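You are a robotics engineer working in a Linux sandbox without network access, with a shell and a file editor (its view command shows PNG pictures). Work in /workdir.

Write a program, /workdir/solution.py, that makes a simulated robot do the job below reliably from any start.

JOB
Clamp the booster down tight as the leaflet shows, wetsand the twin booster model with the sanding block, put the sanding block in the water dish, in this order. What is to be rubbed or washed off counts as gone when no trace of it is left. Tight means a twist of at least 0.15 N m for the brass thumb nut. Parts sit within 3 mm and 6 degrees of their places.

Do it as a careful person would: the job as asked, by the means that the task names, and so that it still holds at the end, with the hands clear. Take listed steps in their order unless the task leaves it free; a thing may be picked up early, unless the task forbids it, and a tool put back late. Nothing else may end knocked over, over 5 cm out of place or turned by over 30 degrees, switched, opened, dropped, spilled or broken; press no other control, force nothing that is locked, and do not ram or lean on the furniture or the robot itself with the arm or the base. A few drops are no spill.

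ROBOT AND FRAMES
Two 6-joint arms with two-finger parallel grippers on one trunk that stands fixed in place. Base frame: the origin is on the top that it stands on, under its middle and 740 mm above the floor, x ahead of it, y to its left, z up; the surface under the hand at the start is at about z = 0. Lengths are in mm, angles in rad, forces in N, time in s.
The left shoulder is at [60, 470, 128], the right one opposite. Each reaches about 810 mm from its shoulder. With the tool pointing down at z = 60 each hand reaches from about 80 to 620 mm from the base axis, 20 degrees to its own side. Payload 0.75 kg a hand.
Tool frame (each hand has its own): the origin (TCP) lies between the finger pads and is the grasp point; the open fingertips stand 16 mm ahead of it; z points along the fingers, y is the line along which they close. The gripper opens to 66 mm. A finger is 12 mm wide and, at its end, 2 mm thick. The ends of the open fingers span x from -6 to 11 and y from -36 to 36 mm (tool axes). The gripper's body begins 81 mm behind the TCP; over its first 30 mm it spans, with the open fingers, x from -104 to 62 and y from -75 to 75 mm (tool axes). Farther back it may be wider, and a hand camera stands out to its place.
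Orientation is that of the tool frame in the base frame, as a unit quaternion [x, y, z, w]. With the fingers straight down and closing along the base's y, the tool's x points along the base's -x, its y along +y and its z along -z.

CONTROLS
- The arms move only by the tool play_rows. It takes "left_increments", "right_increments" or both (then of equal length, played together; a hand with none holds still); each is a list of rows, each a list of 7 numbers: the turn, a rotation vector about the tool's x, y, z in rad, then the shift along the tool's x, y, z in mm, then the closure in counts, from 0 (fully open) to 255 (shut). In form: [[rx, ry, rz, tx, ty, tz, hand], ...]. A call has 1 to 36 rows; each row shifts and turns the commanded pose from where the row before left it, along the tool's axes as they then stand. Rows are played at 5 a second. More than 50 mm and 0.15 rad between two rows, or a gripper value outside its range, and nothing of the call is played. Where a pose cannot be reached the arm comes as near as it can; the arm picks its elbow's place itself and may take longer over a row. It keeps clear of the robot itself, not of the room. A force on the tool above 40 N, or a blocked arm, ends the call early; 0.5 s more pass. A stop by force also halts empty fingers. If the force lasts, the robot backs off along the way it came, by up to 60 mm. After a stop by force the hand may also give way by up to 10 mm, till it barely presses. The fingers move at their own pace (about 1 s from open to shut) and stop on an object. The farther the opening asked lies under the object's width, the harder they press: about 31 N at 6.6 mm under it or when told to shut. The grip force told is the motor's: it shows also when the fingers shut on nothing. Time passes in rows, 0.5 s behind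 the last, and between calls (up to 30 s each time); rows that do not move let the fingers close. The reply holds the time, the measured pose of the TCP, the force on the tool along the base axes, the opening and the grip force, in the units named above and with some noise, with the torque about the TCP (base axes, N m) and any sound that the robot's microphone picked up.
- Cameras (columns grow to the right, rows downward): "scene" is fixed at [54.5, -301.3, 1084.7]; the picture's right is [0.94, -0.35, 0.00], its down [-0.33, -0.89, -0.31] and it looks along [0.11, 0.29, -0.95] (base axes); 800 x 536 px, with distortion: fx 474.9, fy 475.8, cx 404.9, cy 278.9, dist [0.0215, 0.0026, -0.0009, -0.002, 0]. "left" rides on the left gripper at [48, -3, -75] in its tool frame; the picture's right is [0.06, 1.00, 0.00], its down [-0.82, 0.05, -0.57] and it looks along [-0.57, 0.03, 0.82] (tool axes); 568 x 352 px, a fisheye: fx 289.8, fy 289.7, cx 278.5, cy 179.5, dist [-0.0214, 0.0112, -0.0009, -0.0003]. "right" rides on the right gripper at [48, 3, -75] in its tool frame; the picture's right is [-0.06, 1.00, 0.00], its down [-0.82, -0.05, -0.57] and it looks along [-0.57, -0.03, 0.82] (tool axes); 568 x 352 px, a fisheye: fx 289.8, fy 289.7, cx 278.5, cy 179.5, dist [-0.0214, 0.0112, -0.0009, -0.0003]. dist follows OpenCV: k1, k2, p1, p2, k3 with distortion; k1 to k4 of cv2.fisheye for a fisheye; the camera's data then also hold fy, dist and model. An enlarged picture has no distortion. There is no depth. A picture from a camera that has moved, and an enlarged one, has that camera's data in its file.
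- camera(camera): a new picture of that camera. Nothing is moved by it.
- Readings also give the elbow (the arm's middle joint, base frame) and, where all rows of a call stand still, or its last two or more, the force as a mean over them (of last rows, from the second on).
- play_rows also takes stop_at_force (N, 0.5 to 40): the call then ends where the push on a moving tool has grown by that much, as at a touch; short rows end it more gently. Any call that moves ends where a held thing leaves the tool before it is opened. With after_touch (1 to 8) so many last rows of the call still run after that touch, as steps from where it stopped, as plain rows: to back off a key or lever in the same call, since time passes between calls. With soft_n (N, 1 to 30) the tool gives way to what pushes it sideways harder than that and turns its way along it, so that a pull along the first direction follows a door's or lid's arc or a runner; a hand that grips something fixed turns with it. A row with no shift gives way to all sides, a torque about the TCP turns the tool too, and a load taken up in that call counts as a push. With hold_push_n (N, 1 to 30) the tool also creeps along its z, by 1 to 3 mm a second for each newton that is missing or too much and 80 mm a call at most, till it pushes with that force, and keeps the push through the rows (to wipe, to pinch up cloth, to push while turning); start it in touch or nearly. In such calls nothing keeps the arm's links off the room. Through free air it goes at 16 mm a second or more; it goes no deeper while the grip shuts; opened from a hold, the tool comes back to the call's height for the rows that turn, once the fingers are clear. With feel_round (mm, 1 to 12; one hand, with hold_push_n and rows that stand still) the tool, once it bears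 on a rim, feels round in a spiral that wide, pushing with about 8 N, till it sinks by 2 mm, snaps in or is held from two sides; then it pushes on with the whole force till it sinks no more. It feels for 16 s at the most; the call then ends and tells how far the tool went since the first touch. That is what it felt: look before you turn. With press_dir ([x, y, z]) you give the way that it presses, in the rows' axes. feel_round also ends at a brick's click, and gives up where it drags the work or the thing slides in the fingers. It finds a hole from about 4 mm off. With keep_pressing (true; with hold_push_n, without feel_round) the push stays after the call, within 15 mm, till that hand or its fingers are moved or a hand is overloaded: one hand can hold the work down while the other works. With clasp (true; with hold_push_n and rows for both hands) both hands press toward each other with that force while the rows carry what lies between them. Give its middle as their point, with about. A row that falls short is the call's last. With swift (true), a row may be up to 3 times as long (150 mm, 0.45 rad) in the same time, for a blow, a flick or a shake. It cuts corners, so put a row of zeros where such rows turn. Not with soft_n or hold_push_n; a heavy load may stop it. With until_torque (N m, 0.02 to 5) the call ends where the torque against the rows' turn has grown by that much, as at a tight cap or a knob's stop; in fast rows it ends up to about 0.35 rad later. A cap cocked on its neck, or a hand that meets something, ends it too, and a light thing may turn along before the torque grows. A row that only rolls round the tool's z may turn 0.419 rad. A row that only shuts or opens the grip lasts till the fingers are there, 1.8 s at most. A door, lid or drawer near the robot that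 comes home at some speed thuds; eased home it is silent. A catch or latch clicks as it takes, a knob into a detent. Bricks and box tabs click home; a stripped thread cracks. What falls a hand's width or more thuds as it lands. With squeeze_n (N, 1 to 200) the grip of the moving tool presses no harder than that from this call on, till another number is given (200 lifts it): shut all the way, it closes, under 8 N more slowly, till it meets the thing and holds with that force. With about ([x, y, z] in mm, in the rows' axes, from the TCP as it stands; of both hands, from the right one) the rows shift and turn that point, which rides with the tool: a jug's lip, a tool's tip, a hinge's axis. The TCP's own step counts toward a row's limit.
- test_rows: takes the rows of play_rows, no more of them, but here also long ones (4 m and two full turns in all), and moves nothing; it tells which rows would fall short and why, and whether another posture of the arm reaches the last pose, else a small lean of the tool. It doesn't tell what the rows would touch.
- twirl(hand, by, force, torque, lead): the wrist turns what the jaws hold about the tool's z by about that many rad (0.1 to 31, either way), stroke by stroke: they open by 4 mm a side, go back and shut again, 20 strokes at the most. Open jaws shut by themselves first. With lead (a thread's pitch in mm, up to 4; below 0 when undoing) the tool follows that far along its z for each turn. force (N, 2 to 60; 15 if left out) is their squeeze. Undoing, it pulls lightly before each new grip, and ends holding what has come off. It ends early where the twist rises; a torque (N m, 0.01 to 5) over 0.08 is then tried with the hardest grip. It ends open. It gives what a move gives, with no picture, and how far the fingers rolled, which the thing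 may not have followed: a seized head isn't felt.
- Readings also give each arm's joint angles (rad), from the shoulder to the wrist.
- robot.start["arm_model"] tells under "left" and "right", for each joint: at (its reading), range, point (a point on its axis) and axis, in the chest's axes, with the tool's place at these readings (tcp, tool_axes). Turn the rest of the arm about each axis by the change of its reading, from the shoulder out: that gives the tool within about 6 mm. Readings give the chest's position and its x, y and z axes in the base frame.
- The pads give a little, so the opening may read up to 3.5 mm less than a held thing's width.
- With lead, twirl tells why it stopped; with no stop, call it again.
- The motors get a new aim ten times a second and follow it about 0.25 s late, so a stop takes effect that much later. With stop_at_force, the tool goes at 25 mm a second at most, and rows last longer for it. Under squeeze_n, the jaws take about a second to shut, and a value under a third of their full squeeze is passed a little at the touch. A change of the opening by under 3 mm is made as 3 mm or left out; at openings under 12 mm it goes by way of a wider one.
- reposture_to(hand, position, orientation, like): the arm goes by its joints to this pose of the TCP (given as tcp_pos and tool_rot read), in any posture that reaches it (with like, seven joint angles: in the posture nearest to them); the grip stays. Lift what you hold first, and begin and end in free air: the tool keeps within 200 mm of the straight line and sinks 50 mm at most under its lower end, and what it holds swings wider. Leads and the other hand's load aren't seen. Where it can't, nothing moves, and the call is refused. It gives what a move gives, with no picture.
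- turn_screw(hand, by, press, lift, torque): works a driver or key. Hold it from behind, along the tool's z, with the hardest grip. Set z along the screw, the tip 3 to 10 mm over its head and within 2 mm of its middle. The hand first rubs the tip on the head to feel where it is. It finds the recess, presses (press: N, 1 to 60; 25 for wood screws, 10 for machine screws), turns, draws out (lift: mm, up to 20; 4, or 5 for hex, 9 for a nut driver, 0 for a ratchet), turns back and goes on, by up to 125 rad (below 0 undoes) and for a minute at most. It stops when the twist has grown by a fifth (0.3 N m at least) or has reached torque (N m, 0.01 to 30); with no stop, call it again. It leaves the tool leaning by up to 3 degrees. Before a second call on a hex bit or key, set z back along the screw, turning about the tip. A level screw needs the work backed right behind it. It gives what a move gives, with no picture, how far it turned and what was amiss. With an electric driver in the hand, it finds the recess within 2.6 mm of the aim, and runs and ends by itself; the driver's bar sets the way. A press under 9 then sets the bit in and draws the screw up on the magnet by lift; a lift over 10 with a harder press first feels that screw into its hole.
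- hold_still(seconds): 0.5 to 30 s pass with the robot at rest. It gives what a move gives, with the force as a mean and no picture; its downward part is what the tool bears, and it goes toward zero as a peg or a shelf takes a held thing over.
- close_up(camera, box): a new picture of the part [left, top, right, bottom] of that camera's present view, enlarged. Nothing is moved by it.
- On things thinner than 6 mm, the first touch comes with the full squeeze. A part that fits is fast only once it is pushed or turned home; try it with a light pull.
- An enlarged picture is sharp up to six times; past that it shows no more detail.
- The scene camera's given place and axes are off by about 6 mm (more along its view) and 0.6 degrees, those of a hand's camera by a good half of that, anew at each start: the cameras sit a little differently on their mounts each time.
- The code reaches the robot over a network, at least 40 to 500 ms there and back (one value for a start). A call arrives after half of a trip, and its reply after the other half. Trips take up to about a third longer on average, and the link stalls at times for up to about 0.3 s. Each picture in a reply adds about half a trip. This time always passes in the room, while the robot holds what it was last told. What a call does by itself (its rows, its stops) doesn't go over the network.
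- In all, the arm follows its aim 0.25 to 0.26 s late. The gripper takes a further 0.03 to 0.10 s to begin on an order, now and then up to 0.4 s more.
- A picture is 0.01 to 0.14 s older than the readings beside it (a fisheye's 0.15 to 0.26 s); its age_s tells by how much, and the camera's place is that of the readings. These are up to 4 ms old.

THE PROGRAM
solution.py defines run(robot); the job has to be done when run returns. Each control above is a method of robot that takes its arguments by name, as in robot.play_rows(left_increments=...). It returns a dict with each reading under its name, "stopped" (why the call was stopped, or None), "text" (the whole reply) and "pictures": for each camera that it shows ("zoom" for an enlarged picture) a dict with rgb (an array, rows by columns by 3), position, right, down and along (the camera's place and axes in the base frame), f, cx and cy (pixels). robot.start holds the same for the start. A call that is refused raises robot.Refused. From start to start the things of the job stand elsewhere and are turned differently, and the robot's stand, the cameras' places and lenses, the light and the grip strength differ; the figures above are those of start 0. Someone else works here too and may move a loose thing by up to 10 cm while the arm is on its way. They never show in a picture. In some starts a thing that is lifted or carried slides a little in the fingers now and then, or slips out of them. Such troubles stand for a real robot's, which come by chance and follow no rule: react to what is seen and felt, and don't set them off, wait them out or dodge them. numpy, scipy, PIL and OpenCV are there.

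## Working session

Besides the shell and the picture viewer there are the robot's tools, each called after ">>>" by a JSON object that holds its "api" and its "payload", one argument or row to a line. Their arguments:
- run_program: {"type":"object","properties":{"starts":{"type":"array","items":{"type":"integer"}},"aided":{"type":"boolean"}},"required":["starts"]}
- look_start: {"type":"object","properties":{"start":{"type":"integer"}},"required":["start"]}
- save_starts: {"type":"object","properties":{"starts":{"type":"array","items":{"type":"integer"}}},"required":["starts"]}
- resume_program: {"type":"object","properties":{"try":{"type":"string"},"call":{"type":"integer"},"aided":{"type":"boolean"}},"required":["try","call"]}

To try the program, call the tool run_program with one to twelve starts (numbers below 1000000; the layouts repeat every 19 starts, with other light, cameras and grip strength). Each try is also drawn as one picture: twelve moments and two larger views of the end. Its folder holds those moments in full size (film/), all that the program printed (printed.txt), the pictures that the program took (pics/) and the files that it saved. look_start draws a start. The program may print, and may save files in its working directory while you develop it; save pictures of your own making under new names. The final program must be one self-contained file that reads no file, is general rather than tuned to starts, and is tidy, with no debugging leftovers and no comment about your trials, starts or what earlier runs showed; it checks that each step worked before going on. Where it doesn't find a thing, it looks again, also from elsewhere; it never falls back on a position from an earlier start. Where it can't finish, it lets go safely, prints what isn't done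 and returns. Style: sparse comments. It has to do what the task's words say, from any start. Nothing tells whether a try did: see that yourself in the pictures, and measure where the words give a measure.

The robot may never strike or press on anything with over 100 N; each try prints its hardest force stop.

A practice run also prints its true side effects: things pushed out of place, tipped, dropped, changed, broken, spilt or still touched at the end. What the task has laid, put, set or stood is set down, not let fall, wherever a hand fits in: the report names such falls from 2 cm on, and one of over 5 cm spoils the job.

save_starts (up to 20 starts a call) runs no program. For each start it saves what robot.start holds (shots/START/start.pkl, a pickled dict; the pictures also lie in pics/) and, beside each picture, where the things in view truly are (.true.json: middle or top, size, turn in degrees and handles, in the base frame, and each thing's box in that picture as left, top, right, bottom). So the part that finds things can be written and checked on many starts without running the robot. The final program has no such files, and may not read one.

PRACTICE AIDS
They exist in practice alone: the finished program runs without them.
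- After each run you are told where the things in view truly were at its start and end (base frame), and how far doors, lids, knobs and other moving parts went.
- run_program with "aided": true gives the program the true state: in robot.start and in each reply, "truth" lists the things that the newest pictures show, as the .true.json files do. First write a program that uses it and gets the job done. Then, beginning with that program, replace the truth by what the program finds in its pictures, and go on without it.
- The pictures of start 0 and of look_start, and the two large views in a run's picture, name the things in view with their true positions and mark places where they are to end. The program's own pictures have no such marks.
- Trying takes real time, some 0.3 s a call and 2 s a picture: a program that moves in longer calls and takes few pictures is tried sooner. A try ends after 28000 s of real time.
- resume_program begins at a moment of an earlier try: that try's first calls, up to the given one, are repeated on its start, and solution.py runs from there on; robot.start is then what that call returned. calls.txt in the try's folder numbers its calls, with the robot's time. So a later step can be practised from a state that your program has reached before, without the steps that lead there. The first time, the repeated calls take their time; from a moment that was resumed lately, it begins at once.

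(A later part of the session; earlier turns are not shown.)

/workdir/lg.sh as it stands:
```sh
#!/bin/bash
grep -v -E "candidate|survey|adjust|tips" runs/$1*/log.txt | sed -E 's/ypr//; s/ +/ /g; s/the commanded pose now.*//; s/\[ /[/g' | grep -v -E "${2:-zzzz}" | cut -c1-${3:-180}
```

>>> {"api": "run_program", "payload": {
  "starts": [306,307,308,314,317,318,323,328,329,332,339,340]
}}

```text
start 306: the program ran to its end; ended at 2493 s after 1047 calls; force stops 0; side effects: none; picture: runs/045_start306/film.png
truly, at the start (base frame, mm): cradle plate middle [260.0, 0.0, 52.0], turned -90.0 degrees; twin booster model middle [375.0, 250.0, 24.0], turned -90.0 degrees; blue saddle middle [135.0, 103.0, 16.0], turned 141.0 degrees; blue saddle middle [71.0, -88.0, 11.0], turned -15.0 degrees; blue saddle middle [137.0, 244.0, 16.0], turned -33.0 degrees; orange clamp bar middle [72.0, 233.0, 11.0], turned 0.0 degrees; orange clamp bar middle [233.0, 419.0, 7.0], turned 81.0 degrees; brass thumb nut middle [407.0, 19.0, 16.0], turned -141.0 degrees; brass thumb nut middle [357.0, -373.0, 16.0], turned 31.0 degrees; sanding block middle [126.0, -190.0, 16.0], turned 165.0 degrees; wet dish top [196.0, -303.0, 13.0], turned -177.0 degrees; sanding board middle [310.0, 0.0, 4.0], turned -90.0 degrees; cradle leaflet middle [586.0, -104.0, 133.0], turned -90.0 degrees; water dish middle [196.0, -303.0, 24.0], turned -177.0 degrees; folded blue t-shirt middle [337.0, 590.0, 31.0], turned -89.0 degrees; folded blue t-shirt middle [347.0, 594.0, 10.0], turned -91.0 degrees
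truly, at the end (base frame, mm): cradle plate middle [261.0, 0.0, 52.0], turned -91.0 degrees; twin booster model middle [261.0, 1.0, 53.0], turned 90.0 degrees; blue saddle middle [261.0, -1.0, 34.0], turned -90.0 degrees; blue saddle middle [260.0, -94.0, 34.0], turned 90.0 degrees; blue saddle middle [262.0, 93.0, 34.0], turned -90.0 degrees; orange clamp bar middle [260.0, -95.0, 70.0], turned -90.0 degrees; orange clamp bar middle [261.0, 93.0, 70.0], turned 90.0 degrees; brass thumb nut middle [260.0, -94.0, 88.0], turned -159.0 degrees; brass thumb nut middle [262.0, 94.0, 88.0], turned 67.0 degrees; sanding block middle [196.0, -305.0, 25.0], turned 73.0 degrees; wet dish top [196.0, -303.0, 13.0], turned -177.0 degrees; folded blue t-shirt middle [337.0, 590.0, 31.0], turned -89.0 degrees; folded blue t-shirt middle [347.0, 594.0, 10.0], turned -91.0 degrees; water dish middle [196.0, -303.0, 24.0], turned -177.0 degrees
fitting a nut: the nut is not between the fingers

start 307: the program ran to its end; ended at 1790 s after 894 calls; force stops 0; side effects: none; picture: runs/045_start307/film.png
truly, at the start (base frame, mm): cradle plate middle [313.0, -120.0, 52.0], turned -172.0 degrees; twin booster model middle [425.0, 100.0, 24.0], turned -90.0 degrees; blue saddle middle [321.0, 40.0, 19.0], turned -99.0 degrees; blue saddle middle [265.0, 74.0, 19.0], turned -89.0 degrees; blue saddle middle [114.0, 125.0, 11.0], turned 101.0 degrees; orange clamp bar middle [265.0, 174.0, 19.0], turned -90.0 degrees; orange clamp bar middle [265.0, 224.0, 19.0], turned -91.0 degrees; brass thumb nut middle [508.0, -148.0, 16.0], turned 119.0 degrees; brass thumb nut middle [474.0, -474.0, 16.0], turned -113.0 degrees; sanding block middle [181.0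, -282.0, 17.0], turned 65.0 degrees; wet dish top [284.0, -408.0, 13.0], turned -135.0 degrees; sanding board middle [360.0, -150.0, 4.0], turned -90.0 degrees; water dish middle [284.0, -408.0, 24.0], turned -135.0 degrees; cradle leaflet middle [635.0, -150.0, 133.0], turned -90.0 degrees; folded blue t-shirt middle [387.0, 440.0, 31.0], turned -89.0 degrees; folded blue t-shirt middle [397.0, 444.0, 10.0], turned -91.0 degrees
truly, at the end (base frame, mm): cradle plate middle [312.0, -119.0, 52.0], turned -173.0 degrees; twin booster model middle [311.0, -119.0, 53.0], turned 8.0 degrees; blue saddle middle [312.0, -119.0, 34.0], turned 8.0 degrees; blue saddle middle [219.0, -132.0, 34.0], turned -172.0 degrees; blue saddle middle [405.0, -107.0, 34.0], turned -172.0 degrees; orange clamp bar middle [219.0, -132.0, 70.0], turned -173.0 degrees; orange clamp bar middle [405.0, -107.0, 70.0], turned -172.0 degrees; brass thumb nut middle [219.0, -131.0, 88.0], turned 24.0 degrees; brass thumb nut middle [405.0, -107.0, 88.0], turned -158.0 degrees; sanding block middle [283.0, -408.0, 25.0], turned -30.0 degrees; wet dish top [284.0, -408.0, 13.0], turned -135.0 degrees; water dish middle [284.0, -408.0, 24.0], turned -135.0 degrees; folded blue t-shirt middle [387.0, 440.0, 31.0], turned -89.0 degrees; folded blue t-shirt middle [397.0, 444.0, 10.0], turned -91.0 degrees; sanding board middle [360.0, -150.0, 4.0], turned -90.0 degrees
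fitting a nut: the right arm was stopped on its way

start 308: the program ran to its end; ended at 1731 s after 829 calls; force stops 0; side effects: none; picture: runs/045_start308/film.png
truly, at the start (base frame, mm): cradle plate middle [250.0, -13.0, 52.0], turned -157.0 degrees; twin booster model middle [375.0, 250.0, 24.0], turned -90.0 degrees; blue saddle middle [61.0, 147.0, 11.0], turned 140.0 degrees; blue saddle middle [252.0, 161.0, 19.0], turned 83.0 degrees; blue saddle middle [215.0, 274.0, 19.0], turned -90.0 degrees; orange clamp bar middle [244.0, 327.0, 19.0], turned -113.0 degrees; orange clamp bar middle [195.0, 383.0, 19.0], turned 82.0 degrees; brass thumb nut middle [429.0, -70.0, 16.0], turned 28.0 degrees; brass thumb nut middle [418.0, -313.0, 16.0], turned 33.0 degrees; sanding block middle [137.0, -207.0, 17.0], turned -73.0 degrees; wet dish top [211.0, -312.0, 13.0], turned -15.0 degrees; water dish middle [211.0, -312.0, 24.0], turned -15.0 degrees; sanding board middle [310.0, 0.0, 4.0], turned -90.0 degrees; cradle leaflet middle [589.0, -9.0, 133.0], turned -90.0 degrees; folded blue t-shirt middle [337.0, 590.0, 31.0], turned -89.0 degrees; folded blue t-shirt middle [347.0, 594.0, 10.0], turned -91.0 degrees
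truly, at the end (base frame, mm): cradle plate middle [250.0, -14.0, 52.0], turned -157.0 degrees; twin booster model middle [252.0, -14.0, 53.0], turned 23.0 degrees; blue saddle middle [164.0, -52.0, 34.0], turned -157.0 degrees; blue saddle middle [250.0, -15.0, 34.0], turned 23.0 degrees; blue saddle middle [337.0, 22.0, 34.0], turned 23.0 degrees; orange clamp bar middle [164.0, -52.0, 70.0], turned -157.0 degrees; orange clamp bar middle [336.0, 22.0, 70.0], turned 23.0 degrees; brass thumb nut middle [164.0, -51.0, 88.0], turned -57.0 degrees; brass thumb nut middle [336.0, 23.0, 88.0], turned 163.0 degrees; sanding block middle [209.0, -312.0, 25.0], turned 10.0 degrees; wet dish top [211.0, -312.0, 13.0], turned -15.0 degrees; folded blue t-shirt middle [337.0, 590.0, 31.0], turned -89.0 degrees; folded blue t-shirt middle [347.0, 594.0, 10.0], turned -91.0 degrees; water dish middle [211.0, -312.0, 24.0], turned -15.0 degrees

start 314: the program ran to its end; ended at 2216 s after 1090 calls; force stops 0; side effects: none; picture: runs/045_start314/film.png
truly, at the start (base frame, mm): cradle plate middle [271.0, -73.0, 52.0], turned 27.0 degrees; twin booster model middle [420.0, 210.0, 24.0], turned -91.0 degrees; blue saddle middle [296.0, 121.0, 19.0], turned -68.0 degrees; blue saddle middle [311.0, 186.0, 19.0], turned -110.0 degrees; blue saddle middle [168.0, 198.0, 11.0], turned -157.0 degrees; orange clamp bar middle [177.0, 338.0, 15.0], turned -81.0 degrees; orange clamp bar middle [61.0, 241.0, 11.0], turned -65.0 degrees; brass thumb nut middle [458.0, -167.0, 16.0], turned 132.0 degrees; brass thumb nut middle [349.0, -391.0, 16.0], turned -13.0 degrees; sanding block middle [274.0, -231.0, 20.0], turned -30.0 degrees; wet dish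 top [260.0, -348.0, 13.0], turned -91.0 degrees; sanding board middle [350.0, -39.0, 4.0], turned -91.0 degrees; water dish middle [260.0, -348.0, 24.0], turned -91.0 degrees; cradle leaflet middle [642.0, -39.0, 133.0], turned -89.0 degrees; folded blue t-shirt middle [387.0, 540.0, 31.0], turned -89.0 degrees; folded blue t-shirt middle [397.0, 544.0, 10.0], turned -91.0 degrees
truly, at the end (base frame, mm): cradle plate middle [270.0, -72.0, 52.0], turned 27.0 degrees; twin booster model middle [272.0, -72.0, 53.0], turned 27.0 degrees; blue saddle middle [271.0, -73.0, 34.0], turned -153.0 degrees; blue saddle middle [187.0, -115.0, 34.0], turned -153.0 degrees; blue saddle middle [354.0, -30.0, 34.0], turned -153.0 degrees; orange clamp bar middle [354.0, -30.0, 70.0], turned -153.0 degrees; orange clamp bar middle [187.0, -115.0, 70.0], turned 27.0 degrees; brass thumb nut middle [187.0, -115.0, 88.0], turned 47.0 degrees; brass thumb nut middle [354.0, -29.0, 88.0], turned -59.0 degrees; sanding block middle [260.0, -350.0, 25.0], turned -151.0 degrees; wet dish top [260.0, -348.0, 13.0], turned -91.0 degrees; folded blue t-shirt middle [387.0, 540.0, 31.0], turned -89.0 degrees; water dish middle [260.0, -348.0, 24.0], turned -91.0 degrees; folded blue t-shirt middle [397.0, 544.0, 10.0], turned -91.0 degrees
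fitting a nut: the nut is not where it was seen
fitting a nut: the nut is not between the fingers
fitting a nut: the nut is not between the fingers
fitting a nut: the nut is not between the fingers

start 317: the program ran to its end; ended at 2329 s after 925 calls; force stops 0; side effects: none; picture: runs/045_start317/film.png
truly, at the start (base frame, mm): cradle plate middle [310.0, 0.0, 52.0], turned -90.0 degrees; twin booster model middle [425.0, 250.0, 24.0], turned -90.0 degrees; blue saddle middle [173.0, -108.0, 15.0], turned -101.0 degrees; blue saddle middle [91.0, 170.0, 11.0], turned 87.0 degrees; blue saddle middle [265.0, 274.0, 19.0], turned -90.0 degrees; orange clamp bar middle [137.0, 266.0, 11.0], turned 128.0 degrees; orange clamp bar middle [265.0, 342.0, 19.0], turned 118.0 degrees; brass thumb nut middle [442.0, -109.0, 16.0], turned 141.0 degrees; brass thumb nut middle [400.0, -368.0, 16.0], turned -55.0 degrees; sanding block middle [191.0, 96.0, 18.0], turned -49.0 degrees; wet dish top [238.0, -262.0, 13.0], turned 140.0 degrees; sanding board middle [360.0, 0.0, 4.0], turned -90.0 degrees; water dish middle [238.0, -262.0, 24.0], turned 140.0 degrees; cradle leaflet middle [642.0, 1.0, 133.0], turned -91.0 degrees; folded blue t-shirt middle [387.0, 590.0, 31.0], turned -89.0 degrees; folded blue t-shirt middle [397.0, 595.0, 10.0], turned -91.0 degrees
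truly, at the end (base frame, mm): cradle plate middle [310.0, -1.0, 52.0], turned -90.0 degrees; twin booster model middle [310.0, -2.0, 53.0], turned 90.0 degrees; blue saddle middle [310.0, 0.0, 34.0], turned -90.0 degrees; blue saddle middle [310.0, 93.0, 34.0], turned -90.0 degrees; blue saddle middle [310.0, -95.0, 34.0], turned 90.0 degrees; orange clamp bar middle [310.0, -94.0, 70.0], turned 90.0 degrees; orange clamp bar middle [310.0, 93.0, 70.0], turned 90.0 degrees; brass thumb nut middle [310.0, -95.0, 88.0], turned 120.0 degrees; brass thumb nut middle [310.0, 93.0, 88.0], turned -16.0 degrees; sanding block middle [238.0, -261.0, 25.0], turned -112.0 degrees; wet dish top [238.0, -262.0, 13.0], turned 140.0 degrees; folded blue t-shirt middle [387.0, 590.0, 31.0], turned -89.0 degrees; folded blue t-shirt middle [397.0, 595.0, 10.0], turned -91.0 degrees; water dish middle [238.0, -262.0, 24.0], turned 140.0 degrees

start 318: the program ran to its end; ended at 1732 s after 879 calls; force stops 0; side effects: none; picture: runs/045_start318/film.png
truly, at the start (base frame, mm): cradle plate middle [269.0, -61.0, 52.0], turned -149.0 degrees; twin booster model middle [425.0, 200.0, 24.0], turned -90.0 degrees; blue saddle middle [277.0, 109.0, 19.0], turned 90.0 degrees; blue saddle middle [265.0, 174.0, 19.0], turned -89.0 degrees; blue saddle middle [265.0, 224.0, 19.0], turned -90.0 degrees; orange clamp bar middle [122.0, 219.0, 11.0], turned -100.0 degrees; orange clamp bar middle [234.0, 300.0, 19.0], turned -124.0 degrees; brass thumb nut middle [348.0, -215.0, 16.0], turned 173.0 degrees; brass thumb nut middle [400.0, -394.0, 16.0], turned 26.0 degrees; sanding block middle [316.0, -265.0, 20.0], turned 159.0 degrees; wet dish top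 [216.0, -325.0, 13.0], turned 84.0 degrees; sanding board middle [360.0, -50.0, 4.0], turned -90.0 degrees; cradle leaflet middle [634.0, -70.0, 133.0], turned -90.0 degrees; water dish middle [216.0, -325.0, 24.0], turned 84.0 degrees
truly, at the end (base frame, mm): cradle plate middle [269.0, -62.0, 52.0], turned -150.0 degrees; twin booster model middle [268.0, -63.0, 53.0], turned 30.0 degrees; blue saddle middle [269.0, -62.0, 34.0], turned 30.0 degrees; blue saddle middle [188.0, -110.0, 34.0], turned -150.0 degrees; blue saddle middle [350.0, -15.0, 34.0], turned -150.0 degrees; orange clamp bar middle [188.0, -110.0, 70.0], turned -150.0 degrees; orange clamp bar middle [349.0, -14.0, 70.0], turned -150.0 degrees; brass thumb nut middle [188.0, -109.0, 88.0], turned 90.0 degrees; brass thumb nut middle [350.0, -14.0, 88.0], turned 14.0 degrees; sanding block middle [213.0, -326.0, 25.0], turned 12.0 degrees; wet dish top [216.0, -325.0, 13.0], turned 84.0 degrees; folded blue t-shirt middle [387.0, 540.0, 31.0], turned -89.0 degrees; folded blue t-shirt middle [397.0, 545.0, 10.0], turned -91.0 degrees; water dish middle [216.0, -325.0, 24.0], turned 84.0 degrees
fitting a saddle: the saddle is not where it was seen

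start 323: the program ran to its end; ended at 2100 s after 1024 calls; force stops 0; side effects: none; picture: runs/045_start323/film.png
truly, at the start (base frame, mm): cradle plate middle [321.0, -135.0, 52.0], turned 0.0 degrees; twin booster model middle [428.0, 178.0, 24.0], turned -90.0 degrees; blue saddle middle [311.0, 134.0, 19.0], turned -153.0 degrees; blue saddle middle [101.0, 61.0, 11.0], turned -155.0 degrees; blue saddle middle [78.0, 324.0, 11.0], turned 179.0 degrees; orange clamp bar middle [63.0, 177.0, 11.0], turned -20.0 degrees; orange clamp bar middle [255.0, 324.0, 15.0], turned 60.0 degrees; brass thumb nut middle [460.0, -252.0, 16.0], turned -102.0 degrees; brass thumb nut middle [448.0, -316.0, 16.0], turned 110.0 degrees; sanding block middle [307.0, -284.0, 20.0], turned 13.0 degrees; wet dish top [277.0, -382.0, 13.0], turned -90.0 degrees; sanding board middle [362.0, -72.0, 4.0], turned -90.0 degrees; cradle leaflet middle [635.0, -50.0, 133.0], turned -90.0 degrees; water dish middle [277.0, -382.0, 24.0], turned -90.0 degrees; folded blue t-shirt middle [387.0, 540.0, 31.0], turned -89.0 degrees
truly, at the end (base frame, mm): cradle plate middle [321.0, -135.0, 52.0], turned 0.0 degrees; twin booster model middle [319.0, -135.0, 53.0], turned 0.0 degrees; blue saddle middle [320.0, -135.0, 34.0], turned 0.0 degrees; blue saddle middle [226.0, -136.0, 34.0], turned -180.0 degrees; blue saddle middle [415.0, -134.0, 34.0], turned 0.0 degrees; orange clamp bar middle [227.0, -136.0, 70.0], turned 1.0 degrees; orange clamp bar middle [415.0, -135.0, 70.0], turned 1.0 degrees; brass thumb nut middle [227.0, -136.0, 88.0], turned 157.0 degrees; brass thumb nut middle [415.0, -135.0, 88.0], turned 56.0 degrees; sanding block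 middle [276.0, -382.0, 25.0], turned -20.0 degrees; wet dish top [277.0, -382.0, 13.0], turned -90.0 degrees; water dish middle [277.0, -382.0, 24.0], turned -90.0 degrees; folded blue t-shirt middle [387.0, 540.0, 31.0], turned -89.0 degrees; folded blue t-shirt middle [397.0, 544.0, 10.0], turned -91.0 degrees; sanding board middle [362.0, -72.0, 4.0], turned -90.0 degrees

start 328: the program ran to its end; ended at 1924 s after 922 calls; force stops 0; side effects: none; picture: runs/045_start328/film.png
truly, at the start (base frame, mm): cradle plate middle [294.0, -62.0, 52.0], turned -90.0 degrees; twin booster model middle [411.0, 187.0, 24.0], turned -90.0 degrees; blue saddle middle [218.0, 162.0, 19.0], turned 87.0 degrees; blue saddle middle [190.0, 53.0, 19.0], turned 48.0 degrees; blue saddle middle [267.0, 256.0, 19.0], turned -129.0 degrees; orange clamp bar middle [168.0, 248.0, 15.0], turned 97.0 degrees; orange clamp bar middle [64.0, 246.0, 11.0], turned 75.0 degrees; brass thumb nut middle [423.0, -181.0, 16.0], turned -106.0 degrees; brass thumb nut middle [406.0, -423.0, 16.0], turned -50.0 degrees; sanding block middle [236.0, -361.0, 20.0], turned -17.0 degrees; wet dish top [125.0, -276.0, 5.0], turned -29.0 degrees; sanding board middle [344.0, -62.0, 4.0], turned -90.0 degrees; water dish middle [125.0, -276.0, 16.0], turned -29.0 degrees; cradle leaflet middle [636.0, -97.0, 133.0], turned -93.0 degrees
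truly, at the end (base frame, mm): cradle plate middle [294.0, -60.0, 52.0], turned -91.0 degrees; twin booster model middle [294.0, -60.0, 53.0], turned 89.0 degrees; blue saddle middle [292.0, -154.0, 34.0], turned 89.0 degrees; blue saddle middle [294.0, -60.0, 34.0], turned 89.0 degrees; blue saddle middle [295.0, 34.0, 34.0], turned 89.0 degrees; orange clamp bar middle [292.0, -153.0, 70.0], turned 89.0 degrees; orange clamp bar middle [296.0, 34.0, 70.0], turned 89.0 degrees; brass thumb nut middle [292.0, -154.0, 88.0], turned -105.0 degrees; brass thumb nut middle [296.0, 34.0, 88.0], turned -9.0 degrees; sanding block middle [126.0, -280.0, 17.0], turned -79.0 degrees; wet dish top [125.0, -276.0, 5.0], turned -29.0 degrees; folded blue t-shirt middle [387.0, 540.0, 31.0], turned -89.0 degrees; folded blue t-shirt middle [397.0, 545.0, 10.0], turned -91.0 degrees; water dish middle [125.0, -276.0, 16.0], turned -29.0 degrees

start 329: the program ran to its end; ended at 1818 s after 904 calls; force stops 0; side effects: none; picture: runs/045_start329/film.png
truly, at the start (base frame, mm): cradle plate middle [281.0, -225.0, 51.0], turned -171.0 degrees; twin booster model middle [425.0, 100.0, 24.0], turned -90.0 degrees; blue saddle middle [316.0, 83.0, 19.0], turned 131.0 degrees; blue saddle middle [117.0, -54.0, 11.0], turned 175.0 degrees; blue saddle middle [142.0, 180.0, 11.0], turned 151.0 degrees; orange clamp bar middle [288.0, 207.0, 19.0], turned -143.0 degrees; orange clamp bar middle [180.0, 245.0, 15.0], turned -89.0 degrees; brass thumb nut middle [469.0, -208.0, 16.0], turned 69.0 degrees; brass thumb nut middle [487.0, -438.0, 16.0], turned -52.0 degrees; sanding block middle [70.0, -287.0, 12.0], turned 52.0 degrees; wet dish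 top [275.0, -460.0, 13.0], turned -90.0 degrees; sanding board middle [360.0, -150.0, 4.0], turned -90.0 degrees; water dish middle [275.0, -460.0, 24.0], turned -90.0 degrees; cradle leaflet middle [637.0, -169.0, 133.0], turned -88.0 degrees; folded blue t-shirt middle [387.0, 440.0, 31.0], turned -89.0 degrees; folded blue t-shirt middle [397.0, 444.0, 10.0], turned -91.0 degrees
truly, at the end (base frame, mm): cradle plate middle [279.0, -226.0, 51.0], turned -171.0 degrees; twin booster model middle [278.0, -226.0, 52.0], turned 9.0 degrees; blue saddle middle [186.0, -241.0, 32.0], turned -171.0 degrees; blue saddle middle [279.0, -226.0, 33.0], turned -171.0 degrees; blue saddle middle [372.0, -212.0, 34.0], turned -171.0 degrees; orange clamp bar middle [186.0, -240.0, 68.0], turned -171.0 degrees; orange clamp bar middle [371.0, -211.0, 70.0], turned -171.0 degrees; brass thumb nut middle [186.0, -241.0, 86.0], turned -23.0 degrees; brass thumb nut middle [371.0, -211.0, 88.0], turned -97.0 degrees; sanding block middle [273.0, -460.0, 25.0], turned -30.0 degrees; wet dish top [275.0, -460.0, 13.0], turned -90.0 degrees; water dish middle [275.0, -460.0, 24.0], turned -90.0 degrees; folded blue t-shirt middle [387.0, 440.0, 31.0], turned -89.0 degrees; folded blue t-shirt middle [397.0, 444.0, 10.0], turned -91.0 degrees; sanding board middle [360.0, -150.0, 4.0], turned -90.0 degrees

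start 332: the program ran to its end; ended at 2092 s after 856 calls; force stops 0; side effects: none; picture: runs/045_start332/film.png
truly, at the start (base frame, mm): cradle plate middle [317.0, -89.0, 52.0], turned 150.0 degrees; twin booster model middle [425.0, 200.0, 24.0], turned -90.0 degrees; blue saddle middle [119.0, 130.0, 11.0], turned -24.0 degrees; blue saddle middle [315.0, 175.0, 19.0], turned 101.0 degrees; blue saddle middle [289.0, 341.0, 19.0], turned 93.0 degrees; orange clamp bar middle [185.0, 218.0, 15.0], turned 160.0 degrees; orange clamp bar middle [199.0, 323.0, 15.0], turned 37.0 degrees; brass thumb nut middle [440.0, -264.0, 16.0], turned -71.0 degrees; brass thumb nut middle [373.0, -365.0, 16.0], turned -24.0 degrees; sanding block middle [137.0, -261.0, 12.0], turned 23.0 degrees; wet dish top [254.0, -364.0, 13.0], turned -76.0 degrees; sanding board middle [360.0, -50.0, 4.0], turned -90.0 degrees; cradle leaflet middle [635.0, -70.0, 133.0], turned -90.0 degrees; water dish middle [254.0, -364.0, 24.0], turned -76.0 degrees; folded blue t-shirt middle [387.0, 540.0, 31.0], turned -89.0 degrees
truly, at the end (base frame, mm): cradle plate middle [317.0, -89.0, 52.0], turned 150.0 degrees; twin booster model middle [318.0, -90.0, 53.0], turned 150.0 degrees; blue saddle middle [398.0, -137.0, 34.0], turned -30.0 degrees; blue saddle middle [317.0, -90.0, 34.0], turned -30.0 degrees; blue saddle middle [236.0, -42.0, 34.0], turned 150.0 degrees; orange clamp bar middle [398.0, -136.0, 70.0], turned -30.0 degrees; orange clamp bar middle [236.0, -42.0, 70.0], turned 150.0 degrees; brass thumb nut middle [398.0, -136.0, 88.0], turned -10.0 degrees; brass thumb nut middle [236.0, -42.0, 88.0], turned 64.0 degrees; sanding block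 middle [255.0, -365.0, 25.0], turned 120.0 degrees; wet dish top [254.0, -364.0, 13.0], turned -76.0 degrees; folded blue t-shirt middle [387.0, 540.0, 31.0], turned -89.0 degrees; water dish middle [254.0, -364.0, 24.0], turned -76.0 degrees; folded blue t-shirt middle [397.0, 544.0, 10.0], turned -91.0 degrees

start 339: the program ran to its end; ended at 1900 s after 931 calls; force stops 0; side effects: none; picture: runs/045_start339/film.png
truly, at the start (base frame, mm): cradle plate middle [288.0, -70.0, 51.0], turned 167.0 degrees; twin booster model middle [425.0, 201.0, 24.0], turned -90.0 degrees; blue saddle middle [87.0, 129.0, 11.0], turned -134.0 degrees; blue saddle middle [274.0, 166.0, 19.0], turned 90.0 degrees; blue saddle middle [255.0, 273.0, 19.0], turned 73.0 degrees; orange clamp bar middle [156.0, 203.0, 11.0], turned -86.0 degrees; orange clamp bar middle [281.0, 364.0, 15.0], turned -159.0 degrees; brass thumb nut middle [499.0, -202.0, 16.0], turned 3.0 degrees; brass thumb nut middle [461.0, -361.0, 16.0], turned 179.0 degrees; sanding block middle [177.0, 69.0, 16.0], turned 145.0 degrees; wet dish top [275.0, -359.0, 13.0], turned -90.0 degrees; sanding board middle [360.0, -49.0, 4.0], turned -90.0 degrees; cradle leaflet middle [640.0, -62.0, 133.0], turned -91.0 degrees; water dish middle [275.0, -359.0, 24.0], turned -90.0 degrees; folded blue t-shirt middle [387.0, 540.0, 31.0], turned -89.0 degrees
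truly, at the end (base frame, mm): cradle plate middle [286.0, -71.0, 51.0], turned 167.0 degrees; twin booster model middle [284.0, -71.0, 52.0], turned 167.0 degrees; blue saddle middle [378.0, -92.0, 34.0], turned 167.0 degrees; blue saddle middle [286.0, -71.0, 33.0], turned 167.0 degrees; blue saddle middle [194.0, -50.0, 32.0], turned -13.0 degrees; orange clamp bar middle [377.0, -92.0, 70.0], turned -13.0 degrees; orange clamp bar middle [193.0, -50.0, 68.0], turned -13.0 degrees; brass thumb nut middle [377.0, -92.0, 88.0], turned 84.0 degrees; brass thumb nut middle [194.0, -50.0, 86.0], turned -100.0 degrees; sanding block middle [275.0, -361.0, 25.0], turned 130.0 degrees; wet dish top [275.0, -359.0, 13.0], turned -90.0 degrees; folded blue t-shirt middle [387.0, 540.0, 31.0], turned -89.0 degrees; water dish middle [275.0, -359.0, 24.0], turned -90.0 degrees; folded blue t-shirt middle [397.0, 545.0, 10.0], turned -91.0 degrees
fitting a saddle: the saddle is not where it was seen
fitting a booster: the booster does not go down to its seat

start 340: the program ran to its end; ended at 1943 s after 904 calls; force stops 0; side effects: none; picture: runs/045_start340/film.png
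truly, at the start (base frame, mm): cradle plate middle [310.0, -50.0, 52.0], turned -90.0 degrees; twin booster model middle [425.0, 200.0, 24.0], turned -90.0 degrees; blue saddle middle [100.0, 73.0, 11.0], turned 124.0 degrees; blue saddle middle [265.0, 174.0, 19.0], turned -89.0 degrees; blue saddle middle [189.0, 355.0, 11.0], turned -25.0 degrees; orange clamp bar middle [156.0, 193.0, 11.0], turned -48.0 degrees; orange clamp bar middle [296.0, 301.0, 19.0], turned 41.0 degrees; brass thumb nut middle [483.0, -207.0, 16.0], turned -84.0 degrees; brass thumb nut middle [438.0, -385.0, 16.0], turned -176.0 degrees; sanding block middle [269.0, -257.0, 20.0], turned 106.0 degrees; wet dish top [166.0, -256.0, 10.0], turned 177.0 degrees; sanding board middle [360.0, -50.0, 4.0], turned -90.0 degrees; water dish middle [165.0, -256.0, 21.0], turned 177.0 degrees; cradle leaflet middle [641.0, -28.0, 133.0], turned -91.0 degrees
truly, at the end (base frame, mm): cradle plate middle [310.0, -50.0, 52.0], turned -90.0 degrees; twin booster model middle [311.0, -51.0, 53.0], turned 90.0 degrees; blue saddle middle [311.0, -144.0, 34.0], turned 90.0 degrees; blue saddle middle [311.0, -50.0, 34.0], turned -90.0 degrees; blue saddle middle [311.0, 44.0, 34.0], turned 90.0 degrees; orange clamp bar middle [311.0, -144.0, 70.0], turned -90.0 degrees; orange clamp bar middle [311.0, 44.0, 70.0], turned -90.0 degrees; brass thumb nut middle [310.0, -144.0, 88.0], turned -90.0 degrees; brass thumb nut middle [310.0, 44.0, 88.0], turned 59.0 degrees; sanding block middle [163.0, -253.0, 21.0], turned 97.0 degrees; wet dish top [164.0, -256.0, 9.0], turned 177.0 degrees; folded blue t-shirt middle [387.0, 540.0, 31.0], turned -89.0 degrees; folded blue t-shirt middle [397.0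, 545.0, 10.0], turned -91.0 degrees; water dish middle [163.0, -256.0, 21.0], turned 177.0 degrees
fitting a saddle: the saddle is not where it was seen
```

```bash
cd /workdir && for r in runs/045*; do echo "== $r"; grep -E "MISHAP|traces" $r/log.txt | cut -c1-170; grep -B3 -E "opened" $r/log.txt | grep -E "\] nut |twist" | sed -E 's/ +/ /g; s/at \[.*\] twist/twist/' | tr '\n' ';'; echo; done
```

```text
== runs/045_start306
[708] MISHAP fitting a nut Mishap('the nut is not between the fingers') 
[1036] traces [[7.0, 5.0, 4.0, 6.0, 7.0], [6.0, 5.0, 14.0, 8.0, 6.0]]
[570] twist 0.179;[571] nut 40.2 twist 0.29 24.8;[571] twist 0.224;[748] twist 0.161;[749] nut 40.1 twist 0.24 24.8;[749] twist 0.197;
== runs/045_start307
[458] MISHAP fitting a nut Mishap('the right arm was stopped on its way') 
[879] traces [[5.0, 5.0, 15.0, 8.0, 12.0], [10.0, 7.0, 13.0, 12.0, 19.0]]
[438] twist 0.184;[439] nut 40.2 twist 0.23 24.8;[439] twist 0.197;[582] twist 0.17;[583] nut 38.9 twist 0.27 24.8;[583] twist 0.218;
== runs/045_start308
[818] traces [[4.0, 8.0, 19.0, 8.0, 7.0], [17.0, 30.0, 8.0, 7.0, 39.0]]
[385] twist 0.181;[386] nut 39.8 twist 0.24 25.2;[386] twist 0.2;[506] twist 0.178;[507] nut 39.2 twist 0.27 24.6;[507] twist 0.21;
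== runs/045_start314
[322] MISHAP fitting a nut Mishap('the nut is not where it was seen') 
[457] MISHAP fitting a nut Mishap('the nut is not between the fingers') 
[491] MISHAP fitting a nut Mishap('the nut is not between the fingers') 
[730] MISHAP fitting a nut Mishap('the nut is not between the fingers') 
[1079] traces [[4.0, 4.0, 3.0, 4.0, 4.0], [6.0, 11.0, 7.0, 28.0, 16.0]]
[607] twist 0.194;[608] nut 42.0 twist 0.32 25.0;[608] twist 0.24;[762] twist 0.175;[763] nut 40.4 twist 0.32 24.7;[763] twist 0.246;
== runs/045_start317
[914] traces [[7.0, 14.0, 14.0, 9.0, 8.0], [5.0, 7.0, 23.0, 12.0, 40.0]]
[473] twist 0.159;[474] nut 39.9 twist 0.27 24.6;[474] twist 0.222;[622] twist 0.172;[623] nut 39.1 twist 0.25 24.6;[623] twist 0.201;
== runs/045_start318
[87] MISHAP fitting a saddle Mishap('the saddle is not where it was seen') 
[868] traces [[6.0, 3.0, 3.0, 3.0, 7.0], [7.0, 6.0, 20.0, 7.0, 8.0]]
[471] twist 0.185;[472] nut 40.2 twist 0.29 24.6;[472] twist 0.22;[595] twist 0.157;[596] nut 39.0 twist 0.23 24.6;[596] twist 0.198;
== runs/045_start323
[893] traces [[7.0, 4.0, 2.0, 3.0, 8.0], [12.0, 57.0, 3.0, 46.0, 55.0]]
[1013] traces [[4.0, 5.0, 2.0, 3.0, 9.0], [8.0, 18.0, 4.0, 8.0, 32.0]]
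[482] twist 0.178;[483] nut 39.9 twist 0.25 24.4;[483] twist 0.234;[598] twist 0.185;[599] nut 39.0 twist 0.23 24.6;[599] twist 0.207;
== runs/045_start328
[911] traces [[8.0, 6.0, 7.0, 13.0, 7.0], [6.0, 6.0, 9.0, 17.0, 30.0]]
[511] twist 0.164;[512] nut 40.2 twist 0.26 24.7;[512] twist 0.197;[635] twist 0.176;[636] nut 39.2 twist 0.26 24.3;[636] twist 0.208;
== runs/045_start329
[893] traces [[5.0, 7.0, 4.0, 5.0, 9.0], [8.0, 7.0, 5.0, 14.0, 10.0]]
[505] twist 0.16;[506] nut 39.9 twist 0.28 24.8;[506] twist 0.226;[623] twist 0.17;[624] nut 39.2 twist 0.27 24.8;[624] twist 0.205;
== runs/045_start332
[845] traces [[11.0, 9.0, 14.0, 7.0, 5.0], [6.0, 7.0, 5.0, 9.0, 15.0]]
[451] twist 0.151;[452] nut 39.9 twist 0.31 24.5;[452] twist 0.221;[564] twist 0.163;[565] nut 39.5 twist 0.25 24.5;[565] twist 0.204;
== runs/045_start339
[117] MISHAP fitting a saddle Mishap('the saddle is not where it was seen') 
[272] MISHAP fitting a booster Mishap('the booster does not go down to its seat') 
[920] traces [[10.0, 32.0, 36.0, 18.0, 39.0], [42.0, 12.0, 7.0, 7.0, 20.0]]
[523] twist 0.195;[524] nut 39.5 twist 0.25 24.5;[524] twist 0.224;[643] twist 0.191;[644] nut 39.5 twist 0.31 24.8;[644] twist 0.243;
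== runs/045_start340
[90] MISHAP fitting a saddle Mishap('the saddle is not where it was seen') 
[893] traces [[15.0, 5.0, 9.0, 12.0, 11.0], [10.0, 7.0, 8.0, 37.0, 22.0]]
[453] twist 0.186;[454] nut 39.8 twist 0.28 24.4;[454] twist 0.223;[611] twist 0.153;[612] nut 38.9 twist 0.24 24.4;[612] twist 0.206;
```

```bash
cd /workdir && ./lg.sh 045_start314 "settle|rose|opened|resynced|twist 0\.[0-9]+$" 200 | sed -n '/direct nut/,/CHECKPOINT/p' | head -150
```

```text
[314] direct nut right 0 0.0
[322] fit nut 0.04/0.81 [460.7 -169.1 14. ] [0.6 -2.8 4.8] moved [-4.9 -4.5 6.7]
[322] MISHAP fitting a nut Mishap('the nut is not where it was seen') 
[342] direct nut right 0 0.0
[348] fit nut 0.75/0.81 [371. -180.9 11. ] [0.3 -0.2 0.9] moved [-0.1 -0.8 3.7]
[350] fit nut 0.73/0.80 [370.8 -180.6 11.8] [0.2 -0.1 0.4] moved [-0.2 -0. 2.3]
[354] r {'stop_at_force': 12} at [370.9 -176. 31.7] f [0.2, 1.0, 1.2] gap 42.7 
[355] shut 25.0 20.1 [-0.5 0.5 0.3]
[358] fit nut 0.74/0.58 hold [0.9 0.1 -1.3 0. -0.9 -0. ]
[362] fit nut 0.56/0.58 hold [1.3 0.1 -1.6 0.2 0.5 -0. ]
[362] fit plate 0.72/0.20 [278.4 -71.8 6.3] [28.2 0.1 -0.3] moved [0.5 -0. -2.6]
[364] fit nut 0.58/0.58 hold [1.2 0. -1.5 0.2 0.1 0. ]
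[364] fit plate 0.78/0.19 [279.6 -72.4 9.9] [28.2 -0.1 -1. ] moved [1.2 -0.6 3.6]
[367] r {'hold_push_n': 5} at [190.8 -110.4 106.3] f [-1.2, -1.8, 5.2] gap 25.0 
[367] pressed [-2.4 1.6 6.7 0.1 0. -0.2]
[372] fit nut 0.60/0.79 [195.1 -115.4 87.5] [28.4 -0.3 -0.7] moved [2.3 -0.8 0.7]
[375] regrip [0.4 0.3 21.4] over seat [0.3 0.6 7.3] [1.5, 0.3, 5.6]
[376] r {'until_torque': 0.3, 'hold_push_n': 2} at [192.7 -113.8 107.4] f [-0.1, 2.6, 8.4] gap 24.7 
[376] nut 4.8 at [192.7 -113.8 107.4] f [-0.1, 2.6, 8.4] twist 0.02 24.7
[381] fit nut 0.61/0.80 [195. -115.5 87. ] [26.9 -0.4 -0.5] moved [-0.2 -0.1 -0.5]
[383] regrip [0.5 0.1 21.1] over seat [0.1 0.6 6.8] [0.6, 1.6, 5.1]
[384] nut 9.6 at [194.2 -115.1 107.4] f [0.3, 1.6, 2.7] twist 0.03 25.0
[388] fit nut 0.63/0.80 [195.3 -115.7 86.3] [25. -0.8 -0.4] moved [0.3 -0.2 -0.7]
[392] regrip [0.7 0.2 22.1] over seat [0.3 0.3 6.1] [1.1, 1.2, 4.7]
[393] nut 14.4 at [193.8 -115.1 107.6] f [1.2, 2.2, 5.0] twist 0.07 25.0
[397] fit nut 0.65/0.80 [195.3 -115.5 85.4] [23.9 -0.5 -0.5] moved [0. 0.2 -0.9]
[400] regrip [-0.3 0.4 21.6] over seat [0.4 0.4 5.2] [0.6, 1.0, 4.1]
[401] nut 19.2 at [193.3 -113.9 106. ] f [-0.1, 1.5, 0.2] twist -0.00 24.7
[405] fit nut 0.61/0.80 [195.5 -115.5 84.5] [26.7 -0.4 0.1] moved [0.2 0. -0.9]
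[409] regrip [-0.1 0.5 22.1] over seat [0.6 0.4 4.4] [0.4, 1.2, 4.3]
[410] nut 24.0 at [193.3 -113.9 105.2] f [0.5, 2.7, 3.4] twist 0.09 24.7
[414] fit nut 0.63/0.80 [195.1 -115.4 83.7] [28.5 -0.6 0.2] moved [-0.4 0.1 -0.8]
[419] regrip [0.3 -0. 20.4] over seat [0.3 0.7 3.6] [0.5, 1.3, 3.4]
[420] nut 28.8 at [193.6 -114.7 103.6] f [0.6, 0.3, 0.2] twist 0.04 25.0
[424] fit nut 0.60/0.80 [195.2 -115.6 83. ] [30. -0.2 -0. ] moved [0.1 -0.2 -0.8]
[427] regrip [-0.6 0.2 21.5] over seat [0.3 0.5 2.8] [-0.7, -2.6, 1.5]
[428] nut 33.6 at [193.4 -114.2 103.7] f [0.8, 1.9, 0.1] twist 0.03 24.7
[432] fit nut 0.59/0.80 [195. -115.6 82.1] [30.8 -0.1 -0.1] moved [-0.3 0. -0.8]
[437] regrip [0.9 0.3 20.4] over seat [0. 0.6 1.9] [1.1, 1.0, 5.4]
[438] nut 34.6 at [193.5 -115.1 102. ] f [0.9, 2.3, 5.3] twist 0.04 25.2
[439] nut 35.6 at [193.6 -115.2 102. ] f [1.4, 1.8, 2.6] twist 0.02 25.2
[440] nut 36.6 at [194. -115.4 102. ] f [-1.0, -0.1, 2.2] twist 0.05 25.2
[441] nut 37.6 at [194.1 -115.6 101.9] f [0.2, 2.3, 2.8] twist 0.05 25.2
[442] nut 38.4 at [194.3 -115.7 101.8] f [1.0, 2.3, 2.8] twist 0.08 24.7
[446] fit nut 0.61/0.80 [195.1 -115.6 81.7] [33.8 -0.2 -0.3] moved [0.2 0. -0.4]
[452] regrip [-0.6 0.3 22.6] over seat [0.2 0.6 1.5] [-1.0, -0.7, 3.9]
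[453] nut 39.4 at [194.8 -115.4 103.6] f [0.1, -1.2, 4.7] twist 0.20 24.7
[454] nut 39.7 at [194.5 -115.7 103.4] f [-0.6, 1.4, 5.4] twist 0.22 24.7
[455] nut 40.0 at [194.1 -117.2 102.9] f [-1.7, -3.6, 8.3] twist 0.11 24.7
[456] nut 40.3 at [193.8 -120.5 102.7] f [-1.5, -7.0, 8.9] twist 0.13 23.3
[457] nut 40.6 at [191.1 -120.6 102.7] f [-3.6, -9.0, 9.8] twist 0.13 22.6
[457] MISHAP fitting a nut Mishap('the nut is not between the fingers') 
[467] fit plate 0.79/0.40 [277.8 -70.9 8.2] [28. -0.2 -0.3] moved [-1.8 1.5 -1.7]
[472] fit nut 0.66/0.81 [194.6 -115.7 81.5] [28.6 -0.4 -0.6] moved [1. -0.4 0.2]
[474] fit nut 0.63/0.80 [194.5 -115.4 81.6] [27.2 -0.5 0.1] moved [-0.1 0.3 0.1]
[478] r {'stop_at_force': 12} at [191.5 -112.1 105.1] f [-0.4, 1.0, 3.0] gap 42.0 
[480] shut 25.0 20.6 [0. 0.2 -0.3]
[484] fit nut 0.59/0.80 [194.8 -114.2 81.6] [26.2 -0.7 -0.5] moved [0.4 1.2 -0. ]
[488] regrip [-0.3 0.1 21.7] over seat [1.6 0.4 3.3] [-0.1, -1.0, 2.8]
[489] nut 40.8 at [195.6 -113.7 103.3] f [0.8, 0.7, 6.0] twist 0.19 25.2
[490] nut 41.1 at [199. -114.6 103.4] f [1.2, -0.6, 0.9] twist 0.18 24.5
[491] nut 41.4 at [201.5 -116.1 102.7] f [3.1, 0.1, 3.3] twist 0.14 21.1
[491] MISHAP fitting a nut Mishap('the nut is not between the fingers') 
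[501] fit plate 0.80/0.39 [277.8 -70.8 8.7] [27.9 -0.2 -0.3] moved [0. 0.1 0.5]
[590] fit nut 0.67/0.81 [194. -115. 82.] [26.1 -0.6 -0.5] moved [0.5 0. 0.2]
[592] fit nut 0.65/0.80 [194.2 -115.1 81.7] [26.1 -0.8 -0.1] moved [0.2 -0.1 -0.3]
[595] r {'stop_at_force': 12} at [192.7 -111.9 106.1] f [0.5, 0.8, 2.2] gap 42.0 
[597] shut 25.0 19.8 [-0.4 0.5 -1. ]
[601] fit nut 0.61/0.80 [194.3 -114.5 81.1] [25.7 -0.2 -0.9] moved [0.1 0.6 -0.6]
[606] regrip [1.1 0.7 20.9] over seat [0.9 0.1 2.3] [0.8, 1.1, 4.9]
[607] nut 41.7 at [192.8 -114.3 101.9] f [0.0, 1.9, 2.8] twist 0.29 24.7
[608] nut 42.0 at [193. -114.2 101.9] f [-0.2, 0.0, 0.1] twist 0.32 25.0
[612] fit plate 0.86/0.30 [278.1 -70.8 7.5] [27.9 -0.3 -0.7] moved [0.3 0. -1.2]
[613] fit bar 0.87/0.46 seat [0.7 -0.9 2.2 0.2 -0.2 0.2]
[613] CHECKPOINT fitting a nut t 1085.1 cpu 137
[613] direct nut right 0 0.15673326026333712
[619] fit nut 0.63/0.81 [356.9 -386.7 11.8] [-0.3 -0.7 -0.4] moved [1.6 -3.3 4.5]
[621] fit nut 0.65/0.81 [357. -387.1 11.5] [0.6 -1. -0.3] moved [-0.1 0.1 2. ]
[624] r {'stop_at_force': 12} at [358.6 -390. 32.3] f [1.3, -0.4, 2.6] gap 42.0 
[626] shut 25.0 20.1 [-0.1 0.9 0.4]
[629] fit nut 0.61/0.57 hold [-0. 0.1 -1.1 0. -0.3 0. ]
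[633] fit nut 0.64/0.57 hold [0.1 0.1 0.8 -0.1 -0. 0.1]
[633] fit plate 0.85/0.17 [277.7 -71.6 11.8] [28. -0. -0.5] moved [-0.4 -0.8 4.3]
[635] fit nut 0.66/0.57 hold [0. 0.1 0.9 -0. -0.1 0.1]
[635] fit plate 0.88/0.17 [277.5 -71.4 10.8] [27.9 -0. -0.3] moved [-0.2 0.2 -0.9]
[641] r {'hold_push_n': 5} at [363.2 -27.8 111.6] f [0.8, 1.1, 13.8] gap 25.0 
[641] pressed [-0.7 0.5 8.5 0.1 -0.1 0.2]
[646] fit nut 0.62/0.80 [361.7 -26.4 89.6] [26.7 0.2 0.1] moved [1.1 -0.3 -0.1]
[652] regrip [1.4 0.1 21. ] over seat [0.5 -0.1 8.4] [-0.2, -0.3, 4.0]
[653] r {'until_torque': 0.3, 'hold_push_n': 2} at [361. -26.9 109.7] f [-5.6, -8.8, -0.4] gap 25.4 
[653] nut 4.8 at [361. -26.9 109.7] f [-5.6, -8.8, -0.4] twist 0.03 25.4
[658] fit nut 0.64/0.80 [361.9 -26.6 89.3] [24.8 0.2 0.1] moved [0.2 -0.2 -0.3]
[661] regrip [0.4 0.3 19.8] over seat [0.6 -0.4 8.1] [3.0, 3.3, 5.8]
[662] nut 9.6 at [360.9 -25.8 108.4] f [-1.9, -3.8, 0.7] twist 0.04 25.4
[666] fit nut 0.63/0.80 [362. -26.4 88.4] [23.5 -0. 0.2] moved [0.1 0.2 -1. ]
[668] regrip [-0.3 0.4 21.3] over seat [0.7 -0.2 7.1] [-3.9, -5.1, 2.8]
[669] nut 14.4 at [360.3 -24.8 108.8] f [0.1, -1.1, 2.8] twist -0.00 25.0
[673] fit nut 0.65/0.80 [361.9 -26.1 87.9] [23.7 -0.1 0.4] moved [-0.1 0.3 -0.5]
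[679] regrip [0.8 0.2 23.4] over seat [0.8 0.1 6.6] [-0.6, -1.7, 4.6]
[680] nut 19.2 at [360.9 -25.8 110.2] f [-5.7, -9.0, 0.5] twist 0.01 24.7
[684] fit nut 0.63/0.80 [361.7 -26.2 86.8] [21.8 0.4 0.3] moved [-0.1 -0.1 -1.1]
[686] regrip [1. 0.2 20.2] over seat [0.6 0. 5.5] [-4.5, -7.5, 0.8]
[687] nut 23.9 at [361.1 -26.2 106.3] f [-0.5, -1.8, 4.6] twist 0.04 24.7
[691] fit nut 0.65/0.80 [362. -26.1 86.3] [22.4 0.4 0.4] moved [0.3 0.1 -0.4]
[695] regrip [-0.8 0. 21. ] over seat [0.9 0. 5.1] [-2.0, -4.1, 1.8]
[696] nut 28.7 at [360.7 -24.5 106.1] f [-4.0, -5.2, -0.6] twist 0.01 24.7
[700] fit nut 0.60/0.80 [361.8 -26.2 85.6] [25.6 0.5 0.2] moved [-0.2 -0. -0.8]
[703] regrip [0.1 0. 22.1] over seat [0.7 0.1 4.3] [-2.4, -2.2, 3.5]
[704] nut 33.5 at [361. -25.5 106.8] f [3.0, 5.4, 8.7] twist 0.07 24.7
[708] fit nut 0.65/0.80 [361.7 -26.5 84.6] [27.7 0.6 0.2] moved [-0.1 -0.3 -0.9]
[714] regrip [0.2 0.3 20.1] over seat [0.4 -0.2 3.4] [-2.2, -3.6, 1.9]
[715] nut 34.5 at [361.2 -26.4 104.5] f [-0.5, -1.8, 4.4] twist 0.00 25.0
[716] nut 35.5 at [360.9 -26.3 104.4] f [-4.8, -7.9, 1.2] twist 0.02 25.0
[717] nut 36.5 at [360.6 -26.2 104.1] f [1.0, 1.0, 3.1] twist 0.08 24.7
[718] nut 37.5 at [360.7 -26. 103.9] f [-0.2, -1.0, 3.0] twist 0.11 24.7
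[719] nut 38.3 at [360.9 -26. 103.8] f [-2.2, -3.5, 0.9] twist 0.15 24.7
[723] fit nut 0.62/0.80 [361.9 -26.3 84. ] [27.7 0.4 -0. ] moved [0.2 0.3 -0.6]
[725] regrip [-0.1 0.3 20.3] over seat [0.8 -0. 2.8] [-3.3, -5.7, 1.3]
[726] nut 38.6 at [361.9 -26. 104.1] f [-0.9, -1.3, 3.9] twist 0.22 24.7
[727] nut 38.9 at [362.8 -26.4 103.8] f [-1.3, -4.1, 2.3] twist 0.19 24.7
[728] nut 39.2 at [363.7 -27.7 103.4] f [2.3, 0.4, 7.8] twist 0.18 25.0
[729] nut 39.5 at [365.3 -31.8 103. ] f [0.7, -2.9, 9.1] twist 0.10 23.5
[730] nut 39.8 at [364. -34.4 102.3] f [-4.7, -10.3, 8.7] twist 0.21 21.6
[730] MISHAP fitting a nut Mishap('the nut is not between the fingers') 
[740] fit plate 0.79/0.39 [277.9 -70.5 7.9] [28.1 -0.1 -0.4] moved [0.4 0.9 -2.9]
[745] fit nut 0.69/0.81 [361.6 -26. 84.4] [29.4 1.4 0.8] moved [0.3 -0.5 3. ]
[747] fit nut 0.65/0.80 [361.7 -26.1 84.2] [27.3 0.8 1.1] moved [0. -0.1 -0.2]
[753] r {'stop_at_force': 12} at [359.4 -23.1 107. ] f [0.6, 0.1, 1.5] gap 42.5 
[755] shut 25.4 19.8 [-0.7 0.6 0.4]
[759] fit nut 0.61/0.80 [361.9 -25.7 83.8] [29.3 0.3 0.1] moved [0.2 0.4 -0.4]
[761] regrip [0.1 0.1 21.9] over seat [0.3 -0.5 5.3] [-2.6, -4.1, 3.6]
[762] nut 40.1 at [361.3 -25.6 105.3] f [-3.8, -8.1, 0.6] twist 0.24 24.7
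[763] nut 40.4 at [361.4 -25.7 105.2] f [1.5, -0.6, 5.3] twist 0.32 24.7
[767] fit plate 0.71/0.38 [278.9 -70.5 8.9] [28.2 -0.6 -0.3] moved [1. -0.1 1. ]
[768] fit bar 0.90/0.43 seat [-0.2 -0.6 2. 0.2 -0.2 -0. ]
[768] CHECKPOINT fitting a nut t 1361.3 cpu 148
```

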